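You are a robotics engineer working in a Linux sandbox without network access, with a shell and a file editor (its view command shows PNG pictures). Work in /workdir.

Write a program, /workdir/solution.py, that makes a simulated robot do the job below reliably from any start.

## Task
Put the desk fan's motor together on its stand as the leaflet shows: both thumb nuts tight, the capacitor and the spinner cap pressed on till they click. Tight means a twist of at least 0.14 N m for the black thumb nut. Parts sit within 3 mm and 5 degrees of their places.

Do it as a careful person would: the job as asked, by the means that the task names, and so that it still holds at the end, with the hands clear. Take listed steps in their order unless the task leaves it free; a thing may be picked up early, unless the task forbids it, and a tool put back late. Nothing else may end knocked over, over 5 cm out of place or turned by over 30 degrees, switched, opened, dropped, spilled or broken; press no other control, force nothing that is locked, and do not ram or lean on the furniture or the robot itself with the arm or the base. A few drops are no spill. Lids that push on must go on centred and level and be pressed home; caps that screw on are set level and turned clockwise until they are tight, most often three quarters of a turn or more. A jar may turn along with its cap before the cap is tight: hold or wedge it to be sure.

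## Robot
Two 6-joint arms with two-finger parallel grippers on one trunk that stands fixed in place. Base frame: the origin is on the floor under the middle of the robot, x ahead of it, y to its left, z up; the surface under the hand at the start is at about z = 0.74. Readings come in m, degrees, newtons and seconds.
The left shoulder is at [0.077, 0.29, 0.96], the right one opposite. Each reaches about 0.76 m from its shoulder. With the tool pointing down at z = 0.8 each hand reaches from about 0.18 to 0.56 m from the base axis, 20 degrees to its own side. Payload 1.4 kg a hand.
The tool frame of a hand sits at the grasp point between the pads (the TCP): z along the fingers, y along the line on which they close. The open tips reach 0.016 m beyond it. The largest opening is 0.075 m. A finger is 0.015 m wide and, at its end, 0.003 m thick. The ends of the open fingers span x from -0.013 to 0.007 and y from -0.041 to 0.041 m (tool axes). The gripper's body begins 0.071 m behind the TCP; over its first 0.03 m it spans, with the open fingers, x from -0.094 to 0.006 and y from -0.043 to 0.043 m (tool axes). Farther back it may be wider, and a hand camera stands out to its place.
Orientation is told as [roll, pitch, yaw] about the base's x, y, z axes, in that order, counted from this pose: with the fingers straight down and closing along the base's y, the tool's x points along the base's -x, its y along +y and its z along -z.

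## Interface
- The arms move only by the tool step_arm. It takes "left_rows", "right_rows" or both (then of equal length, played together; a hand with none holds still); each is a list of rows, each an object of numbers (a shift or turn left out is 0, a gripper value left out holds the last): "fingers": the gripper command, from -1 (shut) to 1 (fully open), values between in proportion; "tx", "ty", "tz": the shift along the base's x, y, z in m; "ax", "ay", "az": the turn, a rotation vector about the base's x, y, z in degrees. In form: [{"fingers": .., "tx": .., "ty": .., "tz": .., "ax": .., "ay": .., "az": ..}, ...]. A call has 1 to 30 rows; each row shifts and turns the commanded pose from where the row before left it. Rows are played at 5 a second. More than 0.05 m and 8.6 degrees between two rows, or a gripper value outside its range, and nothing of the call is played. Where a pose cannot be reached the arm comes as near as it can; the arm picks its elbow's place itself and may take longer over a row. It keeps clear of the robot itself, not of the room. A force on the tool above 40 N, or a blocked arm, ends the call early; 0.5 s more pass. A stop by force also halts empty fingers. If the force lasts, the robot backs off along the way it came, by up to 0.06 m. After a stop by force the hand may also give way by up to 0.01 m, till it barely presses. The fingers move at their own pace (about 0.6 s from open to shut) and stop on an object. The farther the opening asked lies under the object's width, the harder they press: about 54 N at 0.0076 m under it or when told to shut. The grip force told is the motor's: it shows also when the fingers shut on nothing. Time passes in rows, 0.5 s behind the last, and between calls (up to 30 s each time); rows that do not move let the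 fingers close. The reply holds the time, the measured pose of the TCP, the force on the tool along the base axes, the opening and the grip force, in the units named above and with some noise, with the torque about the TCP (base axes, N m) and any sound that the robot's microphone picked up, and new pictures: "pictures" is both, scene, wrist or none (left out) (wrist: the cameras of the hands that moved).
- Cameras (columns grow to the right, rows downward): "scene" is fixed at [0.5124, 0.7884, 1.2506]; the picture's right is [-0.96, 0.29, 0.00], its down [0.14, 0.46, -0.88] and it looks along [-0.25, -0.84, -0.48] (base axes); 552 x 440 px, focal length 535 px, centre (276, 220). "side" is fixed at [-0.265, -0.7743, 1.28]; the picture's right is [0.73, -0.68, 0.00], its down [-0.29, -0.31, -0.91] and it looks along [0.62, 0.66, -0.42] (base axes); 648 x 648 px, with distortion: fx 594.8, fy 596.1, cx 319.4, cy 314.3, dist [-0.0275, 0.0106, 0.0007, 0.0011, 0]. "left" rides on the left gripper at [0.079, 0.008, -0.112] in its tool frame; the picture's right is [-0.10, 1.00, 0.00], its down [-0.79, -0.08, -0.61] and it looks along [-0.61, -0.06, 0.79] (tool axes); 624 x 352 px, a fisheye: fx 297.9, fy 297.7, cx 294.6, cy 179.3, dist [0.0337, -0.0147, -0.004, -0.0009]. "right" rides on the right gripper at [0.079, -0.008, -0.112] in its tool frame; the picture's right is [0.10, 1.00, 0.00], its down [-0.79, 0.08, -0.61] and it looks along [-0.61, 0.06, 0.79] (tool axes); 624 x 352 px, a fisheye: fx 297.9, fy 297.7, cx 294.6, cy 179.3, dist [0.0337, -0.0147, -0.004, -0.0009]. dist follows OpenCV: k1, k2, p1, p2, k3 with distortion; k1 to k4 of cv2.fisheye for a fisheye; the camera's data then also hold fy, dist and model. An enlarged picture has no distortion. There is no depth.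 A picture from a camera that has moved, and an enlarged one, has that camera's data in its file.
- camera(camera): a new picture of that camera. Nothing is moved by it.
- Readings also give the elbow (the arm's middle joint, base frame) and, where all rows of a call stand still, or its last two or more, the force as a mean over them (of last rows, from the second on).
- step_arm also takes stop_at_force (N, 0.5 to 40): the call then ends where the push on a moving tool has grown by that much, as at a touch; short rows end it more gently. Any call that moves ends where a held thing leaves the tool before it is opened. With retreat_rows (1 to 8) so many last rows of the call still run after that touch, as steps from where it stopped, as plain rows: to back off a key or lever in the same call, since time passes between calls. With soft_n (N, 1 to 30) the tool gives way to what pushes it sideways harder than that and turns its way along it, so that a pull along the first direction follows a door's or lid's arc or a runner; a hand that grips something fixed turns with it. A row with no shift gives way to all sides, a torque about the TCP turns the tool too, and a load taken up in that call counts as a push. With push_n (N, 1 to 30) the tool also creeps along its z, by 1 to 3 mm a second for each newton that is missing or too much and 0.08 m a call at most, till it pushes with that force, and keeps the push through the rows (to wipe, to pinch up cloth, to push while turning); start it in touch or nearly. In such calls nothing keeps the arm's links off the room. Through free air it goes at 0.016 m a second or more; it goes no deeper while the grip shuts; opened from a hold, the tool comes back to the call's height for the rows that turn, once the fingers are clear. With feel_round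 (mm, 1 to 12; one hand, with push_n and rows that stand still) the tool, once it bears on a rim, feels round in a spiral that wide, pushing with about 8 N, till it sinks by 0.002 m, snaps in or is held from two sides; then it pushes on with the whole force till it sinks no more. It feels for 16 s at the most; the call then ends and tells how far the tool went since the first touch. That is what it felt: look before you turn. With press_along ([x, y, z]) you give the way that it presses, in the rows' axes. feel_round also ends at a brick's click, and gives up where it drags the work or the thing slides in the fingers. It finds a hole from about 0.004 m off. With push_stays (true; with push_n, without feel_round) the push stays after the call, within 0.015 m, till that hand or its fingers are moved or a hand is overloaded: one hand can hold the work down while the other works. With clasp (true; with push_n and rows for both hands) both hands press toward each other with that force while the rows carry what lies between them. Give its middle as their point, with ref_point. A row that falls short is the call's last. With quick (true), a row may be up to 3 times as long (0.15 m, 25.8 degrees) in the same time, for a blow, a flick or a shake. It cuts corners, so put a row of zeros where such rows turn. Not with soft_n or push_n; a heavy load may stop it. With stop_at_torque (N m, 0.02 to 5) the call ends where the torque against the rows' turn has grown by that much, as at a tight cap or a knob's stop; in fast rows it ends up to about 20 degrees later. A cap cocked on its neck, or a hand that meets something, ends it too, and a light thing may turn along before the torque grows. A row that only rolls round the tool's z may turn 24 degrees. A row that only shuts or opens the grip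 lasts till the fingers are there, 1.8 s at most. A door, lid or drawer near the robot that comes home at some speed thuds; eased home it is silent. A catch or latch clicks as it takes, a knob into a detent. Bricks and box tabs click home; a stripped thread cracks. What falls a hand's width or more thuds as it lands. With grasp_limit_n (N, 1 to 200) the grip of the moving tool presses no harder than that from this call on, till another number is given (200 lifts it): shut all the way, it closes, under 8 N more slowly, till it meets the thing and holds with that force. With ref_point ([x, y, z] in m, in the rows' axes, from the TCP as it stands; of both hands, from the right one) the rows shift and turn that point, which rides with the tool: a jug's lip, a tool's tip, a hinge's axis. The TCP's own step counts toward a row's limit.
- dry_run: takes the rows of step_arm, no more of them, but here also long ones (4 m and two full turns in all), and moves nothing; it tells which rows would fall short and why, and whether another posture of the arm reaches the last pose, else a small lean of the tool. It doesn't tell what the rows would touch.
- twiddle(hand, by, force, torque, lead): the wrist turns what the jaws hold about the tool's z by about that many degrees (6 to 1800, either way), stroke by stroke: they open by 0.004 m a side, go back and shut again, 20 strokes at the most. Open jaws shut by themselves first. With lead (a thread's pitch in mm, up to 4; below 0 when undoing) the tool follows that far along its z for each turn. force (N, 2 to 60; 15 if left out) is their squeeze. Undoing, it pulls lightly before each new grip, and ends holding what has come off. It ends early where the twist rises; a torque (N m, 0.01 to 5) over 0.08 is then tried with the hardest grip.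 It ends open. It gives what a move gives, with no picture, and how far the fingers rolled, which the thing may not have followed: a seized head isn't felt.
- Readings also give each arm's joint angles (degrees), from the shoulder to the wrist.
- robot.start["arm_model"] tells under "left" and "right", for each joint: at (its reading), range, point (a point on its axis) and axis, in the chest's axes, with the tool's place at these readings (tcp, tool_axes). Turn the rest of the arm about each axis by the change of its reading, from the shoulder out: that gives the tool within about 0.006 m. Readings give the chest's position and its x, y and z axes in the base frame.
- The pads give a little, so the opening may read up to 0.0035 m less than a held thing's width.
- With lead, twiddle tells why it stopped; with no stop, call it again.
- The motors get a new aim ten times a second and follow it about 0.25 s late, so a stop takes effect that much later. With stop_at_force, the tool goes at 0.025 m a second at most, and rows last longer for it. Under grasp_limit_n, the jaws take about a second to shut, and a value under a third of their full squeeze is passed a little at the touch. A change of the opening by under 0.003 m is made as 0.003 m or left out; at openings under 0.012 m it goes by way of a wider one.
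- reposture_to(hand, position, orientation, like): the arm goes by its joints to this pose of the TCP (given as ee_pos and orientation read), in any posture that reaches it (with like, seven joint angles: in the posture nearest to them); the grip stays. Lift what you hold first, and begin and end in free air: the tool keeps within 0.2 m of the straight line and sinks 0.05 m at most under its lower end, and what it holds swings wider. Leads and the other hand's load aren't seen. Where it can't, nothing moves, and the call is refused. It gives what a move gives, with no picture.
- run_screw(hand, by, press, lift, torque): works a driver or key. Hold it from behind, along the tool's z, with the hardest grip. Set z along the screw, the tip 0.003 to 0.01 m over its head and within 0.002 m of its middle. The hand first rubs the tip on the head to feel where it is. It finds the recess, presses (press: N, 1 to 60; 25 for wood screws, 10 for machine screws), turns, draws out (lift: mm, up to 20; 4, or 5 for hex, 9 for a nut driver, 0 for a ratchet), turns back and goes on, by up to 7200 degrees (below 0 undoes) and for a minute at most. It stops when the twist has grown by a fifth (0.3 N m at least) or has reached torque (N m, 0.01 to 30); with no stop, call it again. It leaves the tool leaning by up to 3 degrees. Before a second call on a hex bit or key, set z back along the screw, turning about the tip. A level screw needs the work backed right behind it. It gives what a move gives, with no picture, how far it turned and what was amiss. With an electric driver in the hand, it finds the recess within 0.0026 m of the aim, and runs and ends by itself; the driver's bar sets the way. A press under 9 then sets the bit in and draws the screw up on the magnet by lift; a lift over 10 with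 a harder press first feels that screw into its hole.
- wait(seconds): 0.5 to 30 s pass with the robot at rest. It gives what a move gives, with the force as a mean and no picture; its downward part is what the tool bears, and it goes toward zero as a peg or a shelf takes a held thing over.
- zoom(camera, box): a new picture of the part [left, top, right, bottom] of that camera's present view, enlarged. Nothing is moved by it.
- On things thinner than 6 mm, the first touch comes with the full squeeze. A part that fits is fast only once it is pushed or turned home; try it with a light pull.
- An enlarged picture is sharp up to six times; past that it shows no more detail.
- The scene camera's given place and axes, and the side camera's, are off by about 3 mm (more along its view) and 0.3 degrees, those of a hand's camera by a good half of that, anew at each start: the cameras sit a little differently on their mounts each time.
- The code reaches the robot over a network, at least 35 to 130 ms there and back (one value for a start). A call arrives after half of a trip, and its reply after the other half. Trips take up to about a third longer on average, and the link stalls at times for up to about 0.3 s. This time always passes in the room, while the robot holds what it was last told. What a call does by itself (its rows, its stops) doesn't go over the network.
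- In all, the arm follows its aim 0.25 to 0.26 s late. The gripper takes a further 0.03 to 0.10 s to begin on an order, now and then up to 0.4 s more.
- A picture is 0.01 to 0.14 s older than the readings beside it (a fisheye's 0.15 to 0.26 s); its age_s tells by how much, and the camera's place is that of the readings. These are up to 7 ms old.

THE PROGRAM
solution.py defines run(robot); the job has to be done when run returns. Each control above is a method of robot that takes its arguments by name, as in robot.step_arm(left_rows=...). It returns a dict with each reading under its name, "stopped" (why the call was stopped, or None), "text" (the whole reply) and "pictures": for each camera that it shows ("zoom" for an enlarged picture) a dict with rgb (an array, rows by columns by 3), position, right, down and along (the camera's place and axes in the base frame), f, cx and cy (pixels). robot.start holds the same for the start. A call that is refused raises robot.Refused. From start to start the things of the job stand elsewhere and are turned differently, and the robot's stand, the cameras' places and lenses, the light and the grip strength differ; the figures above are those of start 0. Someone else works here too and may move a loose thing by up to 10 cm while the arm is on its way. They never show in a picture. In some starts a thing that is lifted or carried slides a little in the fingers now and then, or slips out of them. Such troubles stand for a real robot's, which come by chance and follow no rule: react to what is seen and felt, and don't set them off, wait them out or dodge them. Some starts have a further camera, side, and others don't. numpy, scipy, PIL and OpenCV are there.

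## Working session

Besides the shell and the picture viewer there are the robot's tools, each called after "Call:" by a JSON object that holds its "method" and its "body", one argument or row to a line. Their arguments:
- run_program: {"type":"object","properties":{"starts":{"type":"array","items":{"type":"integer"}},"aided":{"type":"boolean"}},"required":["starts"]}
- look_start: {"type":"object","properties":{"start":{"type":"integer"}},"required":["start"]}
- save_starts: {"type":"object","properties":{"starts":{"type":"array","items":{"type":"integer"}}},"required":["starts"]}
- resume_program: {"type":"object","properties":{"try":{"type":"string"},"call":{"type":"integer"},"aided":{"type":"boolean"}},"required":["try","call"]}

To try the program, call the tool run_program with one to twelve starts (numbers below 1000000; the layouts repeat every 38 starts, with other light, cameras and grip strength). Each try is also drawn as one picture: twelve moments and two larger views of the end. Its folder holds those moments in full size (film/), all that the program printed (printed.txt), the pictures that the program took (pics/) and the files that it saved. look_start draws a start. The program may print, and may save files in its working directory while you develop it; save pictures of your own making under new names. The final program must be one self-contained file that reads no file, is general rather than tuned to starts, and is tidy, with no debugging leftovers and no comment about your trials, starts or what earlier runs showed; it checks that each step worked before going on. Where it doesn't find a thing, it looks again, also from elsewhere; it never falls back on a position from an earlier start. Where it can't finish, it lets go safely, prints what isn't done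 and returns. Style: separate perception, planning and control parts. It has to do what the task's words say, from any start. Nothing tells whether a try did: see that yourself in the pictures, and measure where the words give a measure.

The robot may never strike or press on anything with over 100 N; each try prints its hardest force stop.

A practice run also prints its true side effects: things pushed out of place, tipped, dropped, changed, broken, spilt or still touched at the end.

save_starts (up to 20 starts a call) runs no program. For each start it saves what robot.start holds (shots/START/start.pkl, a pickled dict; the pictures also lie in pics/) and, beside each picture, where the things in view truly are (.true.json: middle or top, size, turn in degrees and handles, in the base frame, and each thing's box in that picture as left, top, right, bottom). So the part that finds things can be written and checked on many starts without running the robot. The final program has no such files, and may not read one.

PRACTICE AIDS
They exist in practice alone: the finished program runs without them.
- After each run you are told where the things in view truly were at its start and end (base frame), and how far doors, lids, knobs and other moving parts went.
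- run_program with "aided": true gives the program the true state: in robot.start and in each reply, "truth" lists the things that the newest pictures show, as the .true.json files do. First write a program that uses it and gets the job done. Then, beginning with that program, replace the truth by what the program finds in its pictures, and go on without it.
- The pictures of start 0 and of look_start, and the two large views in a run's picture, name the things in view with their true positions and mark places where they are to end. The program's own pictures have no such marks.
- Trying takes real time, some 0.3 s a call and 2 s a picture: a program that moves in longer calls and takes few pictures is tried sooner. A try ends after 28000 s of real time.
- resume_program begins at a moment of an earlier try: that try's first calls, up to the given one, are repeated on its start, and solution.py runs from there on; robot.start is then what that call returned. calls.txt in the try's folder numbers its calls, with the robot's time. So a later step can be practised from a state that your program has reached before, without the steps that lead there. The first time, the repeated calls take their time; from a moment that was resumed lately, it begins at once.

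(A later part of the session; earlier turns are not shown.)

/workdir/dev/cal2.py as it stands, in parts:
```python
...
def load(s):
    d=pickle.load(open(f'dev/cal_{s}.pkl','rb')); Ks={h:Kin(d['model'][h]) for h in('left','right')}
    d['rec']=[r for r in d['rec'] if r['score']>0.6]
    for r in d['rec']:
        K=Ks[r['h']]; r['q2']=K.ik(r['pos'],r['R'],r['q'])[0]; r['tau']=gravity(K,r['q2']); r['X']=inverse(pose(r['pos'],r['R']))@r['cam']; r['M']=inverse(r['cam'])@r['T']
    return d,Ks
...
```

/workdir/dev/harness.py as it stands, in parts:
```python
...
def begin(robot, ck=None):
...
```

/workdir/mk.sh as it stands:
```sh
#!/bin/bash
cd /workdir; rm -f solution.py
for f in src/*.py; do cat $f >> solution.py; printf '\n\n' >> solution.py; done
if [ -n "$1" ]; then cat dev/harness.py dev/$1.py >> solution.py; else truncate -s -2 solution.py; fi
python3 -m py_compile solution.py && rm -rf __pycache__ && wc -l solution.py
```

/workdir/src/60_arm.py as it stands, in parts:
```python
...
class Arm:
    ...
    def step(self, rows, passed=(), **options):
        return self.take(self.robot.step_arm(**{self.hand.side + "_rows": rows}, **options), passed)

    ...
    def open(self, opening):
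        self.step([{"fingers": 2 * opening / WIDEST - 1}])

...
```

Call:
{"method": "run_program", "body": {
  "starts": [0],
  "aided": true
}}

```text
start 0: the program ran to its end; ended at 120 s after 86 calls; force stops 0; side effects: none; picture: runs/008_start0/film.png
truly, at the start (base frame, m): blue motor stand middle [0.4, -0.017, 0.783], turned 69.0 degrees; bronze bush middle [0.361, 0.157, 0.756], turned 90.0 degrees; wound stator middle [0.252, -0.223, 0.763], turned 100.0 degrees; rotor with its shaft middle [0.455, 0.225, 0.804], turned -90.0 degrees; red fibre collar middle [0.433, 0.322, 0.746], turned -2.0 degrees; front motor shell middle [0.2, -0.393, 0.755], turned -174.0 degrees; teal fan blade middle [0.427, -0.38, 0.761], turned 163.0 degrees; black thumb nut middle [0.373, 0.288, 0.754], turned 81.0 degrees; black thumb nut middle [0.325, 0.189, 0.754], turned -90.0 degrees; yellow run capacitor middle [0.26, 0.189, 0.76], turned -90.0 degrees; white spinner cap middle [0.224, 0.306, 0.754], turned 163.0 degrees; small fan parts board middle [0.36, 0.225, 0.752], turned -90.0 degrees; large fan parts board middle [0.365, -0.339, 0.744], turned -94.0 degrees; fan motor leaflet middle [0.651, -0.118, 0.873], turned -91.0 degrees; red t-shirt middle [0.641, 0.239, 0.772], its own corners (two of the hem, then the upper outer ends) [[0.637, 0.318, 0.741], [0.645, 0.246, 0.741], [0.543, 0.19, 0.741], [0.718, 0.294, 0.741]], the middle of its top edge [0.619, 0.155, 0.745], 20% lying open; steel test chassis middle [0.53, 0.1, 1.391], turned -90.0 degrees
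truly, at the end (base frame, m): blue motor stand middle [0.371, 0.034, 0.783], turned 113.0 degrees; bronze bush middle [0.361, 0.157, 0.756], turned 90.0 degrees; wound stator middle [0.252, -0.223, 0.763], turned 100.0 degrees; rotor with its shaft middle [0.455, 0.225, 0.804], turned -90.0 degrees; red fibre collar middle [0.433, 0.322, 0.746], turned -2.0 degrees; front motor shell middle [0.2, -0.393, 0.755], turned -174.0 degrees; teal fan blade middle [0.427, -0.38, 0.761], turned 163.0 degrees; black thumb nut middle [0.373, 0.288, 0.754], turned 81.0 degrees; black thumb nut middle [0.325, 0.189, 0.754], turned -90.0 degrees; yellow run capacitor middle [0.26, 0.189, 0.76], turned -90.0 degrees; white spinner cap middle [0.224, 0.306, 0.754], turned 163.0 degrees; small fan parts board middle [0.36, 0.225, 0.752], turned -90.0 degrees; large fan parts board middle [0.365, -0.339, 0.744], turned -94.0 degrees; fan motor leaflet middle [0.651, -0.118, 0.873], turned -91.0 degrees; red t-shirt middle [0.641, 0.239, 0.772], its own corners (two of the hem, then the upper outer ends) [[0.637, 0.318, 0.741], [0.645, 0.246, 0.741], [0.543, 0.19, 0.741], [0.718, 0.294, 0.741]], the middle of its top edge [0.619, 0.155, 0.745], 20% lying open; mug middle [0.02, -0.71, 0.847], turned 110.0 degrees
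calls 86 sim 119.6 real 201 cpu 28
```

```bash
cd /workdir && wc -l src/*.py; grep -v "step l [0-9]* .*xxxx" runs/008_start0/dev.txt | cut -c1-250 | head -75
```

```text
  131 src/00_head.py
  144 src/10_solid.py
  124 src/15_things.py
  209 src/20_fit.py
  140 src/30_kin.py
  146 src/35_world.py
  133 src/40_eyes.py
  220 src/50_plan.py
  123 src/60_arm.py
   68 src/70_job.py
 1438 total
[1 0] mount 0.5410311576710675 [-1.57 -0.37 -1.98 -0.05  0.69 -0.39]
[2 0] mount 0.516855050533658 [-2.17 -0.85 -1.02  0.09  0.65  0.11]
[3 4]    step l 10  [270.7 443.8 971.6] F [1.7, 0.9, 1.2] M [-0.01, 0.03, 0.01] g 75.1  
[4 6]    step r 6  [ 299.9 -118.   961.2] F [-1.9, -2.0, -1.2] M [0.04, -0.01, -0.01] g 75.1  
[5 6] match stand score 0.55 share 0.94 inn [-2.8  13.5   5.61  2.21 -0.24 -0.94] sd [24.31 19.77  9.86  2.21  2.84  3.61] t 2.3
[5 6] match large board score 0.80 share 0.51 inn [-7.55  1.99 -6.48  0.54  0.15 -0.79] sd [9.74 5.57 4.37 0.61 0.67 2.52] t 1.0
[6 6] match stand score 0.68 share 0.94 inn [0.05 0.58 0.44 0.09 0.14 0.15] sd [0.89 0.67 1.57 0.24 0.6  0.51] t 1.9
[7 14]    step r 10  [ 360.4 -193.6  944.4] F [2.8, 0.6, 1.6] M [0.01, 0.07, -0.01] g 75.1  
[8 14] match stand score 0.58 share 0.78 inn [ 1.69 -1.74  1.86  0.17 -0.54 -0.14] sd [2.89 2.31 1.5  0.3  0.3  0.22] t 1.4
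[8 14] match large board score 0.79 share 0.58 inn [-0.09 -0.22 -1.12 -0.13 -0.12 -0.18] sd [1.31 0.63 0.93 0.15 0.23 0.26] t 0.6
[9 14] match stand score 0.73 share 1.00 inn [-0.08  0.15  0.75 -0.08 -0.07 -0.12] sd [0.5  0.36 0.66 0.12 0.2  0.16] t 0.4
[10 20]    step r 9  [ 273.7 -441.3  971.9] F [1.7, -1.6, 1.5] M [-0.05, -0.01, -0.03] g 75.1  
[11 22]    step l 10  [299.3 117.8 959.9] F [-4.7, 3.6, -2.0] M [-0.01, -0.07, -0.05] g 75.1  
[12 22] match stand score 0.60 share 0.61 inn [  3.31 -25.04  12.83  -3.    -1.93  -0.52] sd [25.07 19.56 11.42  2.21  2.83  3.07] t 2.4
[12 22] match small board score 0.89 share 0.59 inn [-3.98 -0.77 -5.37 -0.75 -0.76  0.52] sd [6.53 4.84 3.63 0.63 0.62 2.14] t 0.9
[13 22] match stand score 0.73 share 0.62 inn [-0.09  0.61  0.94  0.29 -0.25  0.18] sd [1.08 0.77 1.85 0.36 0.44 0.51] t 1.4
[14 30]    step l 10  [363.8 190.1 944.4] F [2.1, -0.9, 0.1] M [-0.03, 0.02, -0.04] g 75.1  
[15 30] match stand score 0.59 share 0.73 inn [ 2.36  1.24 -0.83 -0.17 -0.12  0.18] sd [2.66 2.24 1.71 0.3  0.31 0.22] t 1.5
[15 30] match small board score 0.87 share 0.58 inn [-0.51  2.07  0.   -0.2   0.01  0.15] sd [1.   0.66 0.85 0.14 0.21 0.24] t 0.1
[16 30] match stand score 0.74 share 0.99 inn [-0.64  1.5   1.78 -0.02 -0.32 -0.03] sd [0.48 0.38 0.65 0.13 0.19 0.15] t 0.3
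[16 30] CHECKPOINT survey call 16
[17 36]    step l 11  [389.2 -46.4 808.7] F [-0.1, 0.5, 1.1] M [0.01, -0.01, -0.03] g 75.1  
[18 36] match stand score 0.80 share 0.95 inn [-0.29 -1.5   2.14 -0.13 -0.19  0.05] sd [2.48 1.52 2.1  0.26 0.25 0.19] t 1.2
[19 39]    step l 3  [388.7 -46.5 796.5] F [-1.3, 1.1, 1.1] M [-0.02, 0.04, -0.02] g 75.1  
[19 39]      glide [  0.66  -0.42 -11.73] -> [-1.12  0.69 -0.34 -0.05  0.14  0.  ] dq [ 0.02  0.72  1.5  -2.28  0.04  0.13] lag [ 0.21  0.86 -0.13  0.02  0.53  0.3 ]
[20 40]    step l 4  [393.6 -45.7 778.9] F [-3.0, 2.9, 0.6] M [0.02, 0.05, 0.03] g 75.1  
[20 40]      glide [  2.59  -1.24 -17.59] -> [ 0.59  0.86 -0.08 -0.11 -0.25 -0.14] dq [-0.38  1.86  0.62 -2.81  0.2  -0.3 ] lag [-0.12  0.94 -1.04  0.33  0.32 -0.07]
[21 42]    step l 2  [391.4 -48.8 779. ] F [-1.5, 1.0, 0.3] M [0.0, 0.01, -0.03] g 75.1  
[21 42]      glide [-0.59 -0.86  0.08] -> [-0.09 -0.85  0.01 -0.21 -0.01  0.09] dq [ 0.35  0.27 -0.54  0.37 -0.21  0.35] lag [ 0.17  0.67 -0.5   0.42 -0.26  0.18]
[22 43]    step l 2  [392.5 -47.5 779.2] F [0.0, -0.1, -0.3] M [-0.02, 0.05, 0.03] g 75.1  
[22 43]      glide [ 0.09  0.85 -0.01] -> [ 0.46 -0.05  0.24  0.02 -0.2  -0.08] dq [-0.09 -0.03 -0.02  0.07  0.28 -0.19] lag [ 0.06  0.72 -0.53  0.46  0.24 -0.23]
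[23 44]    step l 1 {'grasp_limit_n': 200} [392.3 -47.  778.9] F [-3.7, 2.8, 0.8] M [-0.3, -0.07, -0.01] g 61.7  
[23 44] grasp 0.8277743389014295 4.999588201209651
[24 45]    step l 3  [392.3 -47.  778.9] F [-2.8, 2.8, 0.9] M [-0.24, -0.06, 0.02] g 61.7  
[25 46]    step l 2  [392.4 -47.1 780.2] F [-1.0, 1.2, -3.7] M [-0.21, -0.06, -0.04] g 61.7  
[25 46]      glide [0. 0. 4.] -> [-0.07 -0.29 -2.72 -0.09  0.04 -0.04] dq [-0.03 -0.12 -0.08  0.16 -0.1  -0.03] lag [ 0.03 -0.87 -0.68  0.85  0.1   0.03]
[26 48]    step l 3 {'pictures': 'none'} [392.4 -47.  780.1] F [-1.4, 1.2, -2.6] M [-0.14, -0.08, -0.01] g 61.7  
[26 48] TRUE stand [0.4, -0.017, 0.783] yaw 69.0 tilt 0 [0.74, 0.826]
[27 49]    step l 2  [392.4 -46.8 780.2] F [-2.3, 1.5, -3.2] M [-0.13, -0.1, -0.02] g 61.7  
[27 49]      glide [0. 0. 4.] -> [-0.17  0.02 -3.87  0.03  0.09 -0.03] dq [-0.03  0.06 -0.14  0.17 -0.04 -0.02] lag [ 0.03 -1.04 -0.63  0.84  0.04  0.02]
[28 50]    step l 3 {'pictures': 'none'} [392.4 -46.8 780.2] F [-2.5, 2.3, -4.1] M [-0.17, -0.08, 0.05] g 61.7  
[28 50] TRUE stand [0.4, -0.017, 0.783] yaw 69.0 tilt 0 [0.74, 0.826]
[29 51]    step l 2  [392.4 -46.8 780.2] F [-1.8, 1.3, -3.6] M [-0.17, -0.11, 0.04] g 61.7  
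[29 51]      glide [0. 0. 4.] -> [ 0.  0. -4.  0.  0.  0.] dq [0. 0. 0. 0. 0. 0.] lag [-0.   -0.98 -0.76  1.01 -0.   -0.  ]
[30 52]    step l 3 {'pictures': 'none'} [392.4 -46.8 780.2] F [-1.8, 2.6, -3.9] M [-0.19, -0.13, 0.04] g 61.7  
[30 52] TRUE stand [0.4, -0.017, 0.783] yaw 69.0 tilt 0 [0.74, 0.826]
[31 53]    step l 2  [392.4 -46.8 780.2] F [-2.6, 2.2, -3.2] M [-0.18, -0.13, 0.03] g 61.7  
[31 53]      glide [0. 0. 4.] -> [ 0.  0. -4.  0.  0.  0.] dq [0. 0. 0. 0. 0. 0.] lag [-0.   -0.98 -0.76  1.01 -0.   -0.  ]
[32 54]    step l 3 {'pictures': 'scene'} [392.4 -46.8 780.2] F [-2.4, 2.1, -3.4] M [-0.15, -0.12, -0.02] g 61.7  
[32 54] TRUE stand [0.4, -0.017, 0.783] yaw 69.0 tilt 0 [0.74, 0.826]
[33 54] match stand score 0.78 share 0.95 inn [-0.59  0.24  0.16 -0.24 -0.23  0.08] sd [1.14 0.63 1.   1.76 2.86 1.5 ] t 1.7
[34 54] match small board score 0.92 share 0.28 inn [ 0.17 -0.45 -0.58  0.23 -0.08  0.08] sd [0.83 0.54 0.62 0.13 0.14 0.19] t 0.1
[34 54] stand at [ 0.39 -0.03  0.74] 0.17480688919631387
[35 60]    step l 13  [371.4   2.6 783.3] F [8.4, -4.6, -5.1] M [0.49, 0.1, -0.36] g 61.7  
[35 60]      glide [-47.63  49.05   6.03] -> [25.31 -0.48 -4.03  0.55 -5.89 -1.07] dq [ -3.32 -17.29  31.79 -16.43   6.18  40.37] lag [ 0.28 -1.27  1.04  4.16 -3.88  2.07]
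[36 62]    step l 4  [370.9   2.1 783.1] F [8.5, -3.0, -5.6] M [0.44, 0.16, -0.43] g 61.7  
[36 62]      glide [-25.31   0.48   4.03] -> [25.31 -0.45 -4.23  0.56 -5.89 -0.98] dq [ 0.1   0.02  0.02 -0.03  0.02  0.1 ] lag [ 0.81 -1.29  1.01  4.8  -4.51  1.97]
[37 63]    step l 4  [369.5   2.1 783.1] F [6.0, -1.0, -5.5] M [0.4, 0.07, -0.36] g 61.7  
[37 63]      glide [-25.31   0.45   4.23] -> [24.49  0.15 -4.24  0.49 -5.95 -0.78] dq [ 0.11 -0.26  0.48 -0.28 -0.    0.2 ] lag [ 0.8  -1.33  0.74  5.11 -4.74  1.96]
[38 64]    step l 4  [368.    2.6 782.7] F [5.7, -2.2, -6.3] M [0.28, -0.05, -0.29] g 61.7  
[38 64]      glide [-24.49  -0.15   4.24] -> [22.8   0.4  -4.55  0.42 -5.56 -0.57] dq [-0.04 -0.03  0.16  0.16 -0.28  0.24] lag [ 0.88 -1.42  0.65  4.96 -4.55  1.8 ]
[39 66]    step l 4  [368.2   2.6 782.9] F [5.8, 0.2, -6.5] M [0.11, -0.04, -0.32] g 61.7  
[39 66]      glide [-22.8   -0.4    4.55] -> [23.09  0.51 -4.36  0.47 -5.65 -0.56] dq [ 0.02 -0.03 -0.   -0.01  0.09  0.  ] lag [ 0.88 -1.44 -0.54  4.97 -4.68  1.83]
[40 69]    step l 13  [367.5   2.2 780.9] F [4.1, 0.8, 2.6] M [0.19, -0.09, -0.3] g 61.7  
[40 69]      glide [-23.09  -0.51  -4.64] -> [21.5  -0.83  2.7   0.51 -5.53 -0.73] dq [ 0.09  0.29  0.01 -0.15 -0.03  0.11] lag [ 0.8   1.16  1.08  3.56 -4.67  1.73]
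[41 70]    step l 3  [367.5   2.2 780.9] F [4.7, 1.0, 2.4] M [0.25, -0.06, -0.35] g 61.7  
[42 71]    step l 1  [346.9  -0.4 779.2] F [0.5, 0.8, 1.5] M [0.03, -0.04, -0.03] g 73.8  
[43 73]    step l 6  [347.1   0.4 822.5] F [0.5, 0.6, -1.9] M [0.0, -0.01, -0.04] g 73.6  
[43 73]      glide [ 0.  0. 40.] -> [ 0.37  0.22  2.89  0.01 -0.2  -0.07] dq [-0.04 -4.93 -2.77  7.53  0.13 -0.07] lag [ 0.04 -0.72 -0.42  0.07 -0.13  0.07]
[44 73] match stand score 0.79 share 0.93 inn [ 4.02  1.81  2.13 -0.32 -0.13 -0.04] sd [3.8  3.74 0.63 0.2  0.21 2.04] t 1.3
[45 77]    step l 8  [346.3   1.7 884.8] F [0.3, -0.3, -1.6] M [-0.01, -0.01, -0.01] g 73.6  
[45 77]      glide [ 0.  0. 60.] -> [-0.58  0.5   2.21 -0.02 -0.09 -0.02] dq [-0.03 -5.13 -6.84 11.9   0.05 -0.03] lag [ 0.01 -0.74 -0.57  0.17 -0.05  0.  ]
[46 77] match stand score 0.81 share 0.99 inn [ 0.81 -0.64  0.5  -0.18  0.   -0.  ] sd [0.87 0.8  0.43 0.15 0.15 0.17] t 0.4
[46 77] TRUE stand [0.371, 0.034, 0.783] yaw 113.0 tilt 0 [0.74, 0.826]
[46 77] [0.37 0.03 0.78] 113.59152487794981
```

```bash
cd /workdir && sed -n '/CHECKPOINT moved/,$p' runs/008_start0/dev.txt | grep -v " step " | cut -c1-200 | sed 's/^\[[0-9 ]*\] *//' | head -60
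```

```text
CHECKPOINT moved call 46
target 0
glide [ 0.25 -0.26  1.28] -> [-0.92  0.69  0.25  0.14  0.21  0.03] dq [-0.07 -0.03 -0.3   0.59 -0.04  0.03] lag [ 0.08  0.03 -0.53  0.13  0.04 -0.03]
glide [ 0.92 -0.69 -0.25] -> [ 0.36  0.33 -0.46  0.08 -0.14  0.04] dq [ 0.04  0.02  0.1  -0.43  0.19 -0.01] lag [-0.04  0.71 -0.11 -0.08  0.14 -0.29]
glide [-0.36 -0.33  0.46] -> [-0.82 -0.22  0.15 -0.17  0.17  0.14] dq [ 0.08 -0.08  0.04  0.12 -0.39  0.12] lag [-0.07  0.1  -0.68  0.27 -0.46 -0.14]
glide [ 0.82  0.22 -0.15] -> [ 1.04 -0.62  0.97 -0.11 -0.2  -0.19] dq [ 0.01  0.11 -0.41  0.03  0.28 -0.34] lag [-0.01  0.69 -0.35 -0.    0.16 -0.08]
target 1
glide [ 0.21 -1.07  0.72] -> [-1.79 -0.98 -1.11  0.04  0.17  0.34] dq [ 0.34  0.18 -0.19  0.21 -0.05  0.67] lag [ 0.13  0.66 -0.68  0.31  0.06 -0.04]
glide [1.79 0.98 1.11] -> [ 0.   -0.73  3.33 -0.21 -0.23  0.15] dq [-0.4  -0.41 -0.43  0.33  0.07 -0.35] lag [-0.27 -0.73 -0.39  0.02  0.17 -0.39]
glide [-0.    0.73 -3.33] -> [-1.31  0.79 -0.7   0.1   0.02  0.09] dq [-0.01  0.15  0.71 -0.46  0.06 -0.07] lag [-0.31  0.89  0.17  0.04 -0.07 -0.44]
glide [ 1.31 -0.79  0.7 ] -> [ 0.16 -0.56 -1.05  0.24  0.2   0.04] dq [ 0.03  0.67 -0.96  0.51 -0.02 -0.05] lag [-0.38  0.35 -0.01 -0.16 -0.6  -0.48]
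target 2
glide [ 2.61  1.89 -1.41] -> [-0.09  0.18 -1.17  0.25  0.14  0.09] dq [-0.45  0.5  -0.17 -0.07  0.08 -0.33] lag [-0.36  0.26  0.16 -0.27 -0.1  -0.56]
glide [ 0.09 -0.18  1.17] -> [-0.2  -0.04  0.29 -0.08 -0.09 -0.11] dq [ 0.23 -0.42  0.31 -0.31 -0.1  -0.2 ] lag [-0.26 -0.74  0.22 -0.06 -0.58 -0.42]
glide [ 0.2   0.04 -0.29] -> [-0.16 -0.4  -0.41 -0.1  -0.02  0.14] dq [-0.05  0.11  0.   -0.06 -0.06  0.26] lag [ 0.02  0.4  -0.42  0.3   0.06  0.09]
glide [0.16 0.4  0.41] -> [ 0.04  0.41 -0.45  0.14 -0.1  -0.2 ] dq [ 0.06  0.04 -0.08  0.12  0.22 -0.35] lag [-0.09  0.38 -0.43  0.3   0.01 -0.28]
target 3
glide [-2.53 -1.25  0.08] -> [-0.04 -0.07 -0.26  0.11  0.01  0.01] dq [ 0.41 -0.14  0.26 -0.    0.1   0.41] lag [ 0.17 -0.89  0.37 -0.2  -0.08  0.12]
glide [0.04 0.07 0.26] -> [-0.11  0.2  -0.34  0.06  0.11 -0.13] dq [-0.3   0.01  0.02  0.   -0.12 -0.19] lag [-0.33 -0.95  0.4  -0.25 -0.55 -0.2 ]
glide [ 0.11 -0.2   0.34] -> [ 1.07  0.47  1.06  0.16 -0.32  0.3 ] dq [ 0.17 -0.21 -0.05  0.03  0.38  0.41] lag [-0.15 -0.8   0.49 -0.33 -0.21 -0.14]
glide [-1.07 -0.47 -1.06] -> [-1.16  0.32 -1.85 -0.07  0.17 -0.18] dq [ 0.1   0.07  0.64 -0.53 -0.52 -0.44] lag [-0.08  0.42 -0.07  0.13 -0.39 -0.09]
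target 4
glide [-4.65 -0.44 -2.49] -> [0.26 0.52 0.15 0.07 0.1  0.01] dq [ 0.4  -0.47  1.29 -0.67  0.    0.42] lag [ 0.28 -0.91  0.39 -0.34  0.02  0.18]
glide [-0.26 -0.52 -0.15] -> [-0.84  0.96  0.15 -0.11 -0.21 -0.03] dq [ 0.09 -0.56  0.85 -0.65  0.07  0.05] lag [ 0.24 -0.39 -0.39  0.2  -0.05  0.17]
glide [ 0.84 -0.96 -0.15] -> [-1.62  1.25 -0.06 -0.02  0.05 -0.01] dq [-0.02  0.09 -0.06  0.24 -0.1   0.02] lag [ 0.01  0.82 -1.06  0.49 -0.41  0.01]
glide [ 1.62 -1.25  0.06] -> [-0.13  0.8   0.04  0.15 -0.09 -0.06] dq [-0.14  0.31 -0.53  0.23  0.22 -0.05] lag [ 0.13  0.76 -0.75  0.35 -0.04  0.06]
target 5
glide [-1.46 -1.09 -0.63] -> [-0.31 -0.45  0.19  0.11 -0.22  0.03] dq [ 0.58 -0.12  0.25 -0.19  0.24  0.45] lag [ 0.07 -0.51  0.16 -0.1  -0.23 -0.03]
glide [ 0.31  0.45 -0.19] -> [-0.21  0.21  0.17  0.06  0.11  0.03] dq [-0.43  0.12 -0.15  0.23 -0.26 -0.18] lag [-0.32  0.67 -0.6   0.18 -0.4  -0.17]
glide [ 0.21 -0.21 -0.17] -> [ 0.17  0.06  1.02  0.01 -0.02  0.02] dq [ 0.11 -0.09 -0.07  0.03  0.05 -0.  ] lag [-0.1  -0.49  0.35 -0.33 -0.02 -0.01]
glide [-0.17 -0.06 -1.02] -> [ 0.27 -0.05 -2.31  0.15  0.15  0.04] dq [ 0.09  0.43  0.12 -0.33 -0.01  0.02] lag [-0.08  0.3   0.33 -0.13 -0.02 -0.03]
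target 6
glide [ 0.82  2.09 -0.26] -> [ 0.99 -0.86  0.29 -0.14 -0.17  0.27] dq [-0.51 -0.12  0.17 -0.28  0.01 -0.04] lag [-0.32 -0.55  0.45 -0.07 -0.02 -0.43]
glide [-0.99  0.86 -0.29] -> [-1.53  1.26 -1.23  0.25  0.37 -0.11] dq [ 0.05  0.03  0.35  0.27 -0.08 -0.38] lag [-0.04 -0.61  0.19  0.08  0.06 -0.21]
glide [ 1.53 -1.26  1.23] -> [ 2.72 -1.67  2.27 -0.2  -0.51  0.13] dq [ 0.15 -0.03 -0.86 -0.08  0.26  0.23] lag [-0.14 -0.63  0.02 -0.2  -0.07  0.  ]
glide [-2.72  1.67 -2.27] -> [ 1.8  -1.59  0.81 -0.3  -0.31 -0.12] dq [ 0.04  0.04  0.32 -0.28 -0.22 -0.24] lag [-0.03 -0.69  0.61  0.03 -0.39 -0.13]
target 7
glide [ 2.73 -1.33  0.7 ] -> [ 1.18  0.22  0.32 -0.06 -0.11  0.05] dq [-0.47  0.6  -1.2   0.45  0.02 -0.19] lag [-0.2   0.44 -0.22  0.19 -0.03 -0.11]
glide [-1.18 -0.22 -0.32] -> [-0.62  0.1   0.   -0.13  0.28  0.13] dq [ 0.29 -0.02  0.16  0.13 -0.31  0.14] lag [ 0.21  0.    0.43  0.08 -0.12  0.03]
glide [ 0.62 -0.1  -0.  ] -> [ 0.1   0.16 -0.12 -0.06  0.12 -0.12] dq [-0.03  0.06 -0.09 -0.07  0.15 -0.25] lag [ 0.28 -0.06 -0.21 -0.13  0.25  0.04]
glide [-0.1  -0.16  0.12] -> [-0.93  0.74 -0.97  0.04  0.15 -0.08] dq [ 0.09 -0.12  0.39 -0.17  0.05  0.09] lag [ 0.26 -0.6   0.11  0.15  0.27  0.19]
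target 8
glide [ 1.81  0.19 -1.49] -> [-0.74  0.37  0.64 -0.23  0.02  0.15] dq [-0.48  0.01  0.21 -0.36 -0.18 -0.08] lag [-0.2   0.79 -0.64  0.07  0.18 -0.22]
glide [ 0.74 -0.37 -0.64] -> [-0.38  0.3  -0.7  -0.02  0.02 -0.1 ] dq [ 0.29  0.3  -0.17 -0.    0.15 -0.22] lag [ 0.26  0.7  -0.72  0.32  0.27 -0.08]
glide [ 0.38 -0.3   0.7 ] -> [ 0.93 -0.28 -0.41  0.16 -0.13 -0.01] dq [ 0.03  0.27 -0.52  0.27  0.24  0.11] lag [-0.03  0.46 -0.34  0.17  0.05  0.14]
glide [-0.93  0.28  0.41] -> [ 0.36 -0.24  0.46 -0.14  0.07  0.06] dq [-0.34 -0.2   0.15 -0.01 -0.36 -0.02] lag [-0.15 -0.64  0.38 -0.15 -0.08  0.  ]
target 9
glide [-1.84 -0.92  0.44] -> [-0.46 -0.28 -1.37  0.33  0.   -0.15] dq [0.69 0.08 0.08 0.09 0.25 0.29] lag [ 0.08 -0.9   0.45 -0.08 -0.24  0.12]
glide [0.46 0.28 1.37] -> [-0.37  0.49 -1.27  0.19  0.06 -0.09] dq [-0.39 -0.15  0.23 -0.13 -0.14 -0.08] lag [-0.2  -0.91  0.29 -0.07 -0.26  0.06]
glide [ 0.37 -0.49  1.27] -> [ 0.27 -0.9   1.43 -0.25 -0.15  0.08] dq [ 0.01 -0.29 -0.18  0.02 -0.18  0.18] lag [-0.04 -0.69 -0.39  0.23 -0.14  0.01]
glide [-0.27  0.9  -1.43] -> [-2.46  2.14 -2.93  0.39  0.35  0.08] dq [ 0.13  0.12  0.85 -0.17  0.14 -0.01] lag [-0.16  0.6  -0.45  0.42  0.11 -0.23]
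```

```bash
cd /workdir && cat > dev/x2.py <<'E'
@guarded
def run(robot):
    job = begin(robot, '/workdir/runs/008_start0/ck_moved.pkl'); w, e, P = job.world, job.eyes, job.planner; L, R = job.arms
    out = []
    def go(tag, rows):
        r = L.step(rows); out.append((tag, rows, L.hand.q, r['left_ee_pos'], r['left_orientation'], r['left_joint angles'], r['time_s']))
    for k in range(3): go('zero', [{}])
    for k in range(8): go('tiny', [{'tz': 1e-6}])
    for k in range(16): go('az+', [{'az': 0.06}])
    for k in range(16): go('z-', [{'tz': -0.0004}])
    for k in range(14): go('x+', [{'tx': 0.0004}])
    for k in range(14): go('x-', [{'tx': -0.0004}] )
    for k in range(8): go('x-4', [{'tx': -0.0001}] * 4)
    for k in range(8): go('y', [{'ty': 0.005 * (-1) ** k}])
    for k in range(8): go('y5', [{'ty': 0.001 * (-1) ** k}] * 5)
    pickle.dump(out, open('out.pkl', 'wb'))
E
./mk.sh x2; cat runs/008_start0/calls.txt | sed -n '44,48p' | cut -c1-200
```

```text
1586 solution.py
44 73.3 s zoom
45 77.1 s step_arm
46 77.2 s zoom
47 78.7 s step_arm
48 79.8 s step_arm
```

Call:
{"method": "resume_program", "body": {
  "try": "008_start0",
  "call": 46,
  "aided": true
}}

```text
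start 0: the program ran to its end; ended at 167 s after 95 calls; force stops 0; side effects: none; picture: runs/009_start0/film.png
truly, at the start (base frame, m): blue motor stand middle [0.4, -0.017, 0.783], turned 69.0 degrees; bronze bush middle [0.361, 0.157, 0.756], turned 90.0 degrees; wound stator middle [0.252, -0.223, 0.763], turned 100.0 degrees; rotor with its shaft middle [0.455, 0.225, 0.804], turned -90.0 degrees; red fibre collar middle [0.433, 0.322, 0.746], turned -2.0 degrees; front motor shell middle [0.2, -0.393, 0.755], turned -174.0 degrees; teal fan blade middle [0.427, -0.38, 0.761], turned 163.0 degrees; black thumb nut middle [0.373, 0.288, 0.754], turned 81.0 degrees; black thumb nut middle [0.325, 0.189, 0.754], turned -90.0 degrees; yellow run capacitor middle [0.26, 0.189, 0.76], turned -90.0 degrees; white spinner cap middle [0.224, 0.306, 0.754], turned 163.0 degrees; small fan parts board middle [0.36, 0.225, 0.752], turned -90.0 degrees; large fan parts board middle [0.365, -0.339, 0.744], turned -94.0 degrees; fan motor leaflet middle [0.651, -0.118, 0.873], turned -91.0 degrees; red t-shirt middle [0.641, 0.239, 0.772], its own corners (two of the hem, then the upper outer ends) [[0.637, 0.318, 0.741], [0.645, 0.246, 0.741], [0.543, 0.19, 0.741], [0.718, 0.294, 0.741]], the middle of its top edge [0.619, 0.155, 0.745], 20% lying open; steel test chassis middle [0.53, 0.1, 1.391], turned -90.0 degrees
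truly, at the end (base frame, m): blue motor stand middle [0.371, 0.034, 0.783], turned 113.0 degrees; bronze bush middle [0.361, 0.157, 0.756], turned 90.0 degrees; wound stator middle [0.252, -0.223, 0.763], turned 100.0 degrees; rotor with its shaft middle [0.455, 0.225, 0.804], turned -90.0 degrees; red fibre collar middle [0.433, 0.322, 0.746], turned -2.0 degrees; front motor shell middle [0.2, -0.393, 0.755], turned -174.0 degrees; teal fan blade middle [0.427, -0.38, 0.761], turned 163.0 degrees; black thumb nut middle [0.373, 0.288, 0.754], turned 81.0 degrees; black thumb nut middle [0.325, 0.189, 0.754], turned -90.0 degrees; yellow run capacitor middle [0.26, 0.189, 0.76], turned -90.0 degrees; white spinner cap middle [0.224, 0.306, 0.754], turned 163.0 degrees; small fan parts board middle [0.36, 0.225, 0.752], turned -90.0 degrees; large fan parts board middle [0.365, -0.339, 0.744], turned -94.0 degrees; fan motor leaflet middle [0.651, -0.118, 0.873], turned -91.0 degrees; red t-shirt middle [0.641, 0.239, 0.772], its own corners (two of the hem, then the upper outer ends) [[0.637, 0.318, 0.741], [0.645, 0.246, 0.741], [0.543, 0.19, 0.741], [0.718, 0.294, 0.741]], the middle of its top edge [0.619, 0.155, 0.745], 20% lying open; mug middle [0.02, -0.71, 0.847], turned 110.0 degrees
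calls 141 sim 166.7 real 168 cpu 3
```

```bash
cd /workdir && cat > dev/p1.py <<'E'
import pickle,numpy as np,sys
np.set_printoptions(precision=2,suppress=True,linewidth=200)
o=pickle.load(open(sys.argv[1]+'/out.pkl','rb')); q0=o[0][2]; p0=np.array(o[0][3]); c=np.zeros(3)
for tag,rows,q,p,ori,j,t in o:
    c=c+np.sum([[r.get(k,0) for k in('tx','ty','tz')] for r in rows],0)
    print(tag,*['%.1f'%v for v in c*1000],'|',*['%.1f'%v for v in (np.array(p)-p0)*1000],'|',*['%d'%round(v) for v in np.degrees(q-q0)*100])
E
python3 dev/p1.py runs/009_start0
```

```text
zero 0.0 0.0 0.0 | 0.0 0.0 0.0 | 0 0 0 0 0 0
zero 0.0 0.0 0.0 | 0.1 0.0 0.0 | -1 2 -3 1 0 -1
zero 0.0 0.0 0.0 | 0.1 -0.1 0.1 | -2 -6 7 -11 -4 -2
tiny 0.0 0.0 0.0 | 0.1 -0.1 0.2 | -1 -7 7 -9 -3 8
tiny 0.0 0.0 0.0 | 0.2 -0.1 0.3 | -2 -6 3 -6 -3 7
tiny 0.0 0.0 0.0 | 0.2 -0.2 0.3 | -1 -5 1 -5 -3 8
tiny 0.0 0.0 0.0 | 0.2 -0.2 0.4 | -1 -5 0 -3 -3 8
tiny 0.0 0.0 0.0 | 0.2 -0.2 0.5 | -1 -6 -2 -1 -3 8
tiny 0.0 0.0 0.0 | 0.2 -0.3 0.5 | 0 -4 -4 0 -3 9
tiny 0.0 0.0 0.0 | 0.5 0.0 0.6 | -6 -4 -6 2 -4 3
tiny 0.0 0.0 0.0 | 0.3 -0.2 0.7 | -2 -5 -7 4 -3 7
az+ 0.0 0.0 0.0 | 0.4 -0.3 0.8 | -4 -11 0 -7 -7 5
az+ 0.0 0.0 0.0 | 0.3 -0.2 0.8 | -2 -6 -9 6 -3 7
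az+ 0.0 0.0 0.0 | 0.4 -0.2 0.9 | -3 -5 -13 9 -3 6
az+ 0.0 0.0 0.0 | 0.2 0.0 1.8 | -3 -16 -17 24 -3 6
az+ 0.0 0.0 0.0 | 1.1 -0.5 2.9 | -6 -23 -31 24 1 31
az+ 0.0 0.0 0.0 | 0.9 -0.7 2.9 | -2 -23 -30 24 2 35
az+ 0.0 0.0 0.0 | 0.9 -0.7 2.9 | -2 -23 -30 24 2 35
az+ 0.0 0.0 0.0 | 0.7 -1.0 3.1 | 3 -23 -35 29 3 40
az+ 0.0 0.0 0.0 | 0.7 -1.0 3.1 | 3 -23 -35 29 3 40
az+ 0.0 0.0 0.0 | 0.8 -1.0 3.0 | 2 -21 -36 27 3 39
az+ 0.0 0.0 0.0 | 0.8 -1.0 3.0 | 2 -21 -36 27 3 39
az+ 0.0 0.0 0.0 | 0.8 -1.0 3.1 | 2 -21 -38 29 3 39
az+ 0.0 0.0 0.0 | 0.5 -0.7 3.0 | 2 -30 -22 22 2 39
az+ 0.0 0.0 0.0 | 0.6 -0.6 3.3 | -2 -40 -13 14 -2 35
az+ 0.0 0.0 0.0 | 0.6 -0.6 3.3 | -2 -40 -13 14 -2 35
az+ 0.0 0.0 0.0 | 0.7 -0.7 3.3 | -2 -36 -18 15 -2 35
z- 0.0 0.0 -0.4 | 1.0 -1.0 3.4 | 11 -43 -12 8 33 83
z- 0.0 0.0 -0.8 | 1.0 -1.0 3.2 | 9 -30 -28 23 27 83
z- 0.0 0.0 -1.2 | 2.6 -0.4 3.2 | -16 -32 -23 2 19 77
z- 0.0 0.0 -1.6 | 2.2 -0.9 3.3 | -8 -39 -13 -10 16 84
z- 0.0 0.0 -2.0 | 2.4 -1.4 3.3 | -5 -28 -31 -4 15 77
z- 0.0 0.0 -2.4 | 2.5 -1.3 3.4 | -7 -28 -32 -2 14 75
z- 0.0 0.0 -2.8 | 2.5 -1.8 2.9 | -4 -26 -22 -23 11 78
z- 0.0 0.0 -3.2 | 2.6 -1.6 2.9 | -6 -29 -19 -24 12 86
z- 0.0 0.0 -3.6 | 2.6 -1.5 2.9 | -7 -30 -17 -25 12 85
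z- 0.0 0.0 -4.0 | 2.8 -1.9 2.8 | -3 -31 -12 -41 16 77
z- 0.0 0.0 -4.4 | 2.5 -2.0 2.6 | 1 -34 -4 -47 17 81
z- 0.0 0.0 -4.8 | 2.3 -1.9 1.6 | 2 -33 19 -70 17 82
z- 0.0 0.0 -5.2 | 2.3 -1.8 1.6 | 1 -35 21 -71 17 81
z- 0.0 0.0 -5.6 | 2.8 -1.6 1.1 | -8 -36 36 -94 13 82
z- 0.0 0.0 -6.0 | 2.6 -1.8 1.2 | -4 -37 35 -92 13 86
z- 0.0 0.0 -6.4 | 2.6 -1.7 1.2 | -5 -38 37 -92 13 85
x+ 0.4 0.0 -6.4 | 2.6 -1.7 1.2 | -5 -38 37 -92 13 85
x+ 0.8 0.0 -6.4 | 2.8 -1.7 1.1 | -7 -34 34 -93 13 83
x+ 1.2 0.0 -6.4 | 2.9 -1.6 1.0 | -9 -34 35 -95 13 81
x+ 1.6 0.0 -6.4 | 2.9 -1.6 1.0 | -9 -34 35 -95 13 81
x+ 2.0 0.0 -6.4 | 2.9 -1.6 1.0 | -9 -34 35 -95 13 81
x+ 2.4 0.0 -6.4 | 2.9 -1.6 1.0 | -9 -34 35 -95 13 81
x+ 2.8 0.0 -6.4 | 3.2 -1.2 0.9 | -15 -35 40 -98 13 84
x+ 3.2 0.0 -6.4 | 3.2 -1.2 1.0 | -15 -36 38 -96 13 84
x+ 3.6 0.0 -6.4 | 3.4 -1.1 1.1 | -18 -35 34 -93 13 81
x+ 4.0 0.0 -6.4 | 4.7 -1.7 1.9 | -24 -29 8 -95 13 74
x+ 4.4 0.0 -6.4 | 4.8 -1.7 1.9 | -25 -27 5 -95 13 73
x+ 4.8 0.0 -6.4 | 4.9 -1.8 1.9 | -24 -24 1 -93 13 73
x+ 5.2 0.0 -6.4 | 4.9 -1.8 2.0 | -24 -25 -1 -91 13 73
x+ 5.6 0.0 -6.4 | 6.5 -2.8 3.0 | -30 -18 -31 -98 11 75
x- 5.2 0.0 -6.4 | 6.6 -2.8 3.0 | -31 -17 -34 -97 10 74
x- 4.8 0.0 -6.4 | 6.6 -3.0 3.2 | -29 -15 -41 -92 11 76
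x- 4.4 0.0 -6.4 | 6.6 -2.9 3.1 | -30 -16 -38 -94 11 75
x- 4.0 0.0 -6.4 | 6.5 -3.1 3.2 | -27 -15 -41 -92 11 78
x- 3.6 0.0 -6.4 | 6.5 -3.0 3.1 | -28 -16 -37 -94 11 77
x- 3.2 0.0 -6.4 | 6.5 -3.0 3.1 | -28 -16 -37 -94 11 77
x- 2.8 0.0 -6.4 | 6.5 -3.0 3.1 | -28 -16 -37 -94 11 77
x- 2.4 0.0 -6.4 | 5.6 -3.0 2.8 | -18 -20 -25 -93 15 77
x- 2.0 0.0 -6.4 | 5.6 -3.0 2.7 | -18 -19 -24 -95 15 77
x- 1.6 0.0 -6.4 | 4.9 -2.3 1.3 | -19 -13 -2 -101 14 78
x- 1.2 0.0 -6.4 | 3.9 -3.1 1.5 | -2 -18 1 -98 15 85
x- 0.8 0.0 -6.4 | 3.4 -2.0 0.3 | -9 -16 24 -102 13 80
x- 0.4 0.0 -6.4 | 3.0 -2.4 0.4 | -1 -16 22 -99 12 78
x- 0.0 0.0 -6.4 | 3.0 -2.4 0.3 | -1 -15 23 -102 12 78
x-4 -0.4 0.0 -6.4 | 2.5 -2.0 -0.1 | 1 -19 37 -102 17 81
x-4 -0.8 0.0 -6.4 | 2.6 -1.7 -0.1 | -3 -23 43 -104 17 87
x-4 -1.2 0.0 -6.4 | 1.9 -2.1 -0.3 | 5 -14 34 -91 12 87
x-4 -1.6 0.0 -6.4 | 1.0 -1.1 -2.5 | 3 -11 80 -117 11 87
x-4 -2.0 0.0 -6.4 | 1.0 -1.0 -2.4 | 2 -13 80 -116 10 86
x-4 -2.4 0.0 -6.4 | 0.5 -1.6 -2.3 | 11 -21 91 -128 8 95
x-4 -2.8 0.0 -6.4 | -0.2 -0.9 -2.2 | 12 -35 110 -123 12 96
x-4 -3.2 0.0 -6.4 | -0.2 -1.1 -2.4 | 14 -31 108 -125 12 98
y -3.2 5.0 -6.4 | -1.9 2.8 -3.3 | -11 -93 222 -156 10 95
y -3.2 0.0 -6.4 | -2.4 1.3 -3.2 | 11 -89 214 -165 16 96
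y -3.2 5.0 -6.4 | -1.5 2.6 -2.7 | -12 -107 231 -173 11 92
y -3.2 0.0 -6.4 | -2.0 1.0 -2.3 | 9 -92 198 -155 12 93
y -3.2 5.0 -6.4 | -1.1 2.5 -3.0 | -17 -105 236 -189 7 87
y -3.2 0.0 -6.4 | -2.6 1.2 -3.2 | 12 -99 230 -180 12 97
y -3.2 5.0 -6.4 | -1.3 2.4 -3.1 | -12 -98 227 -178 11 92
y -3.2 0.0 -6.4 | -2.6 0.9 -2.6 | 16 -98 215 -165 12 100
y5 -3.2 5.0 -6.4 | -1.4 2.0 -2.5 | -9 -105 225 -178 8 95
y5 -3.2 0.0 -6.4 | -0.6 -0.7 0.0 | 15 -98 157 -151 16 104
y5 -3.2 5.0 -6.4 | -0.7 2.5 -1.5 | -17 -111 209 -160 16 86
y5 -3.2 0.0 -6.4 | -2.0 1.1 -2.0 | 10 -106 214 -169 17 92
y5 -3.2 5.0 -6.4 | -0.8 2.7 -1.5 | -22 -112 211 -158 6 82
y5 -3.2 0.0 -6.4 | -2.3 0.8 -1.4 | 12 -107 201 -152 8 96
y5 -3.2 5.0 -6.4 | -0.9 2.6 -1.8 | -20 -110 216 -164 6 84
y5 -3.2 0.0 -6.4 | -2.4 1.0 -1.9 | 11 -108 215 -165 8 95
```

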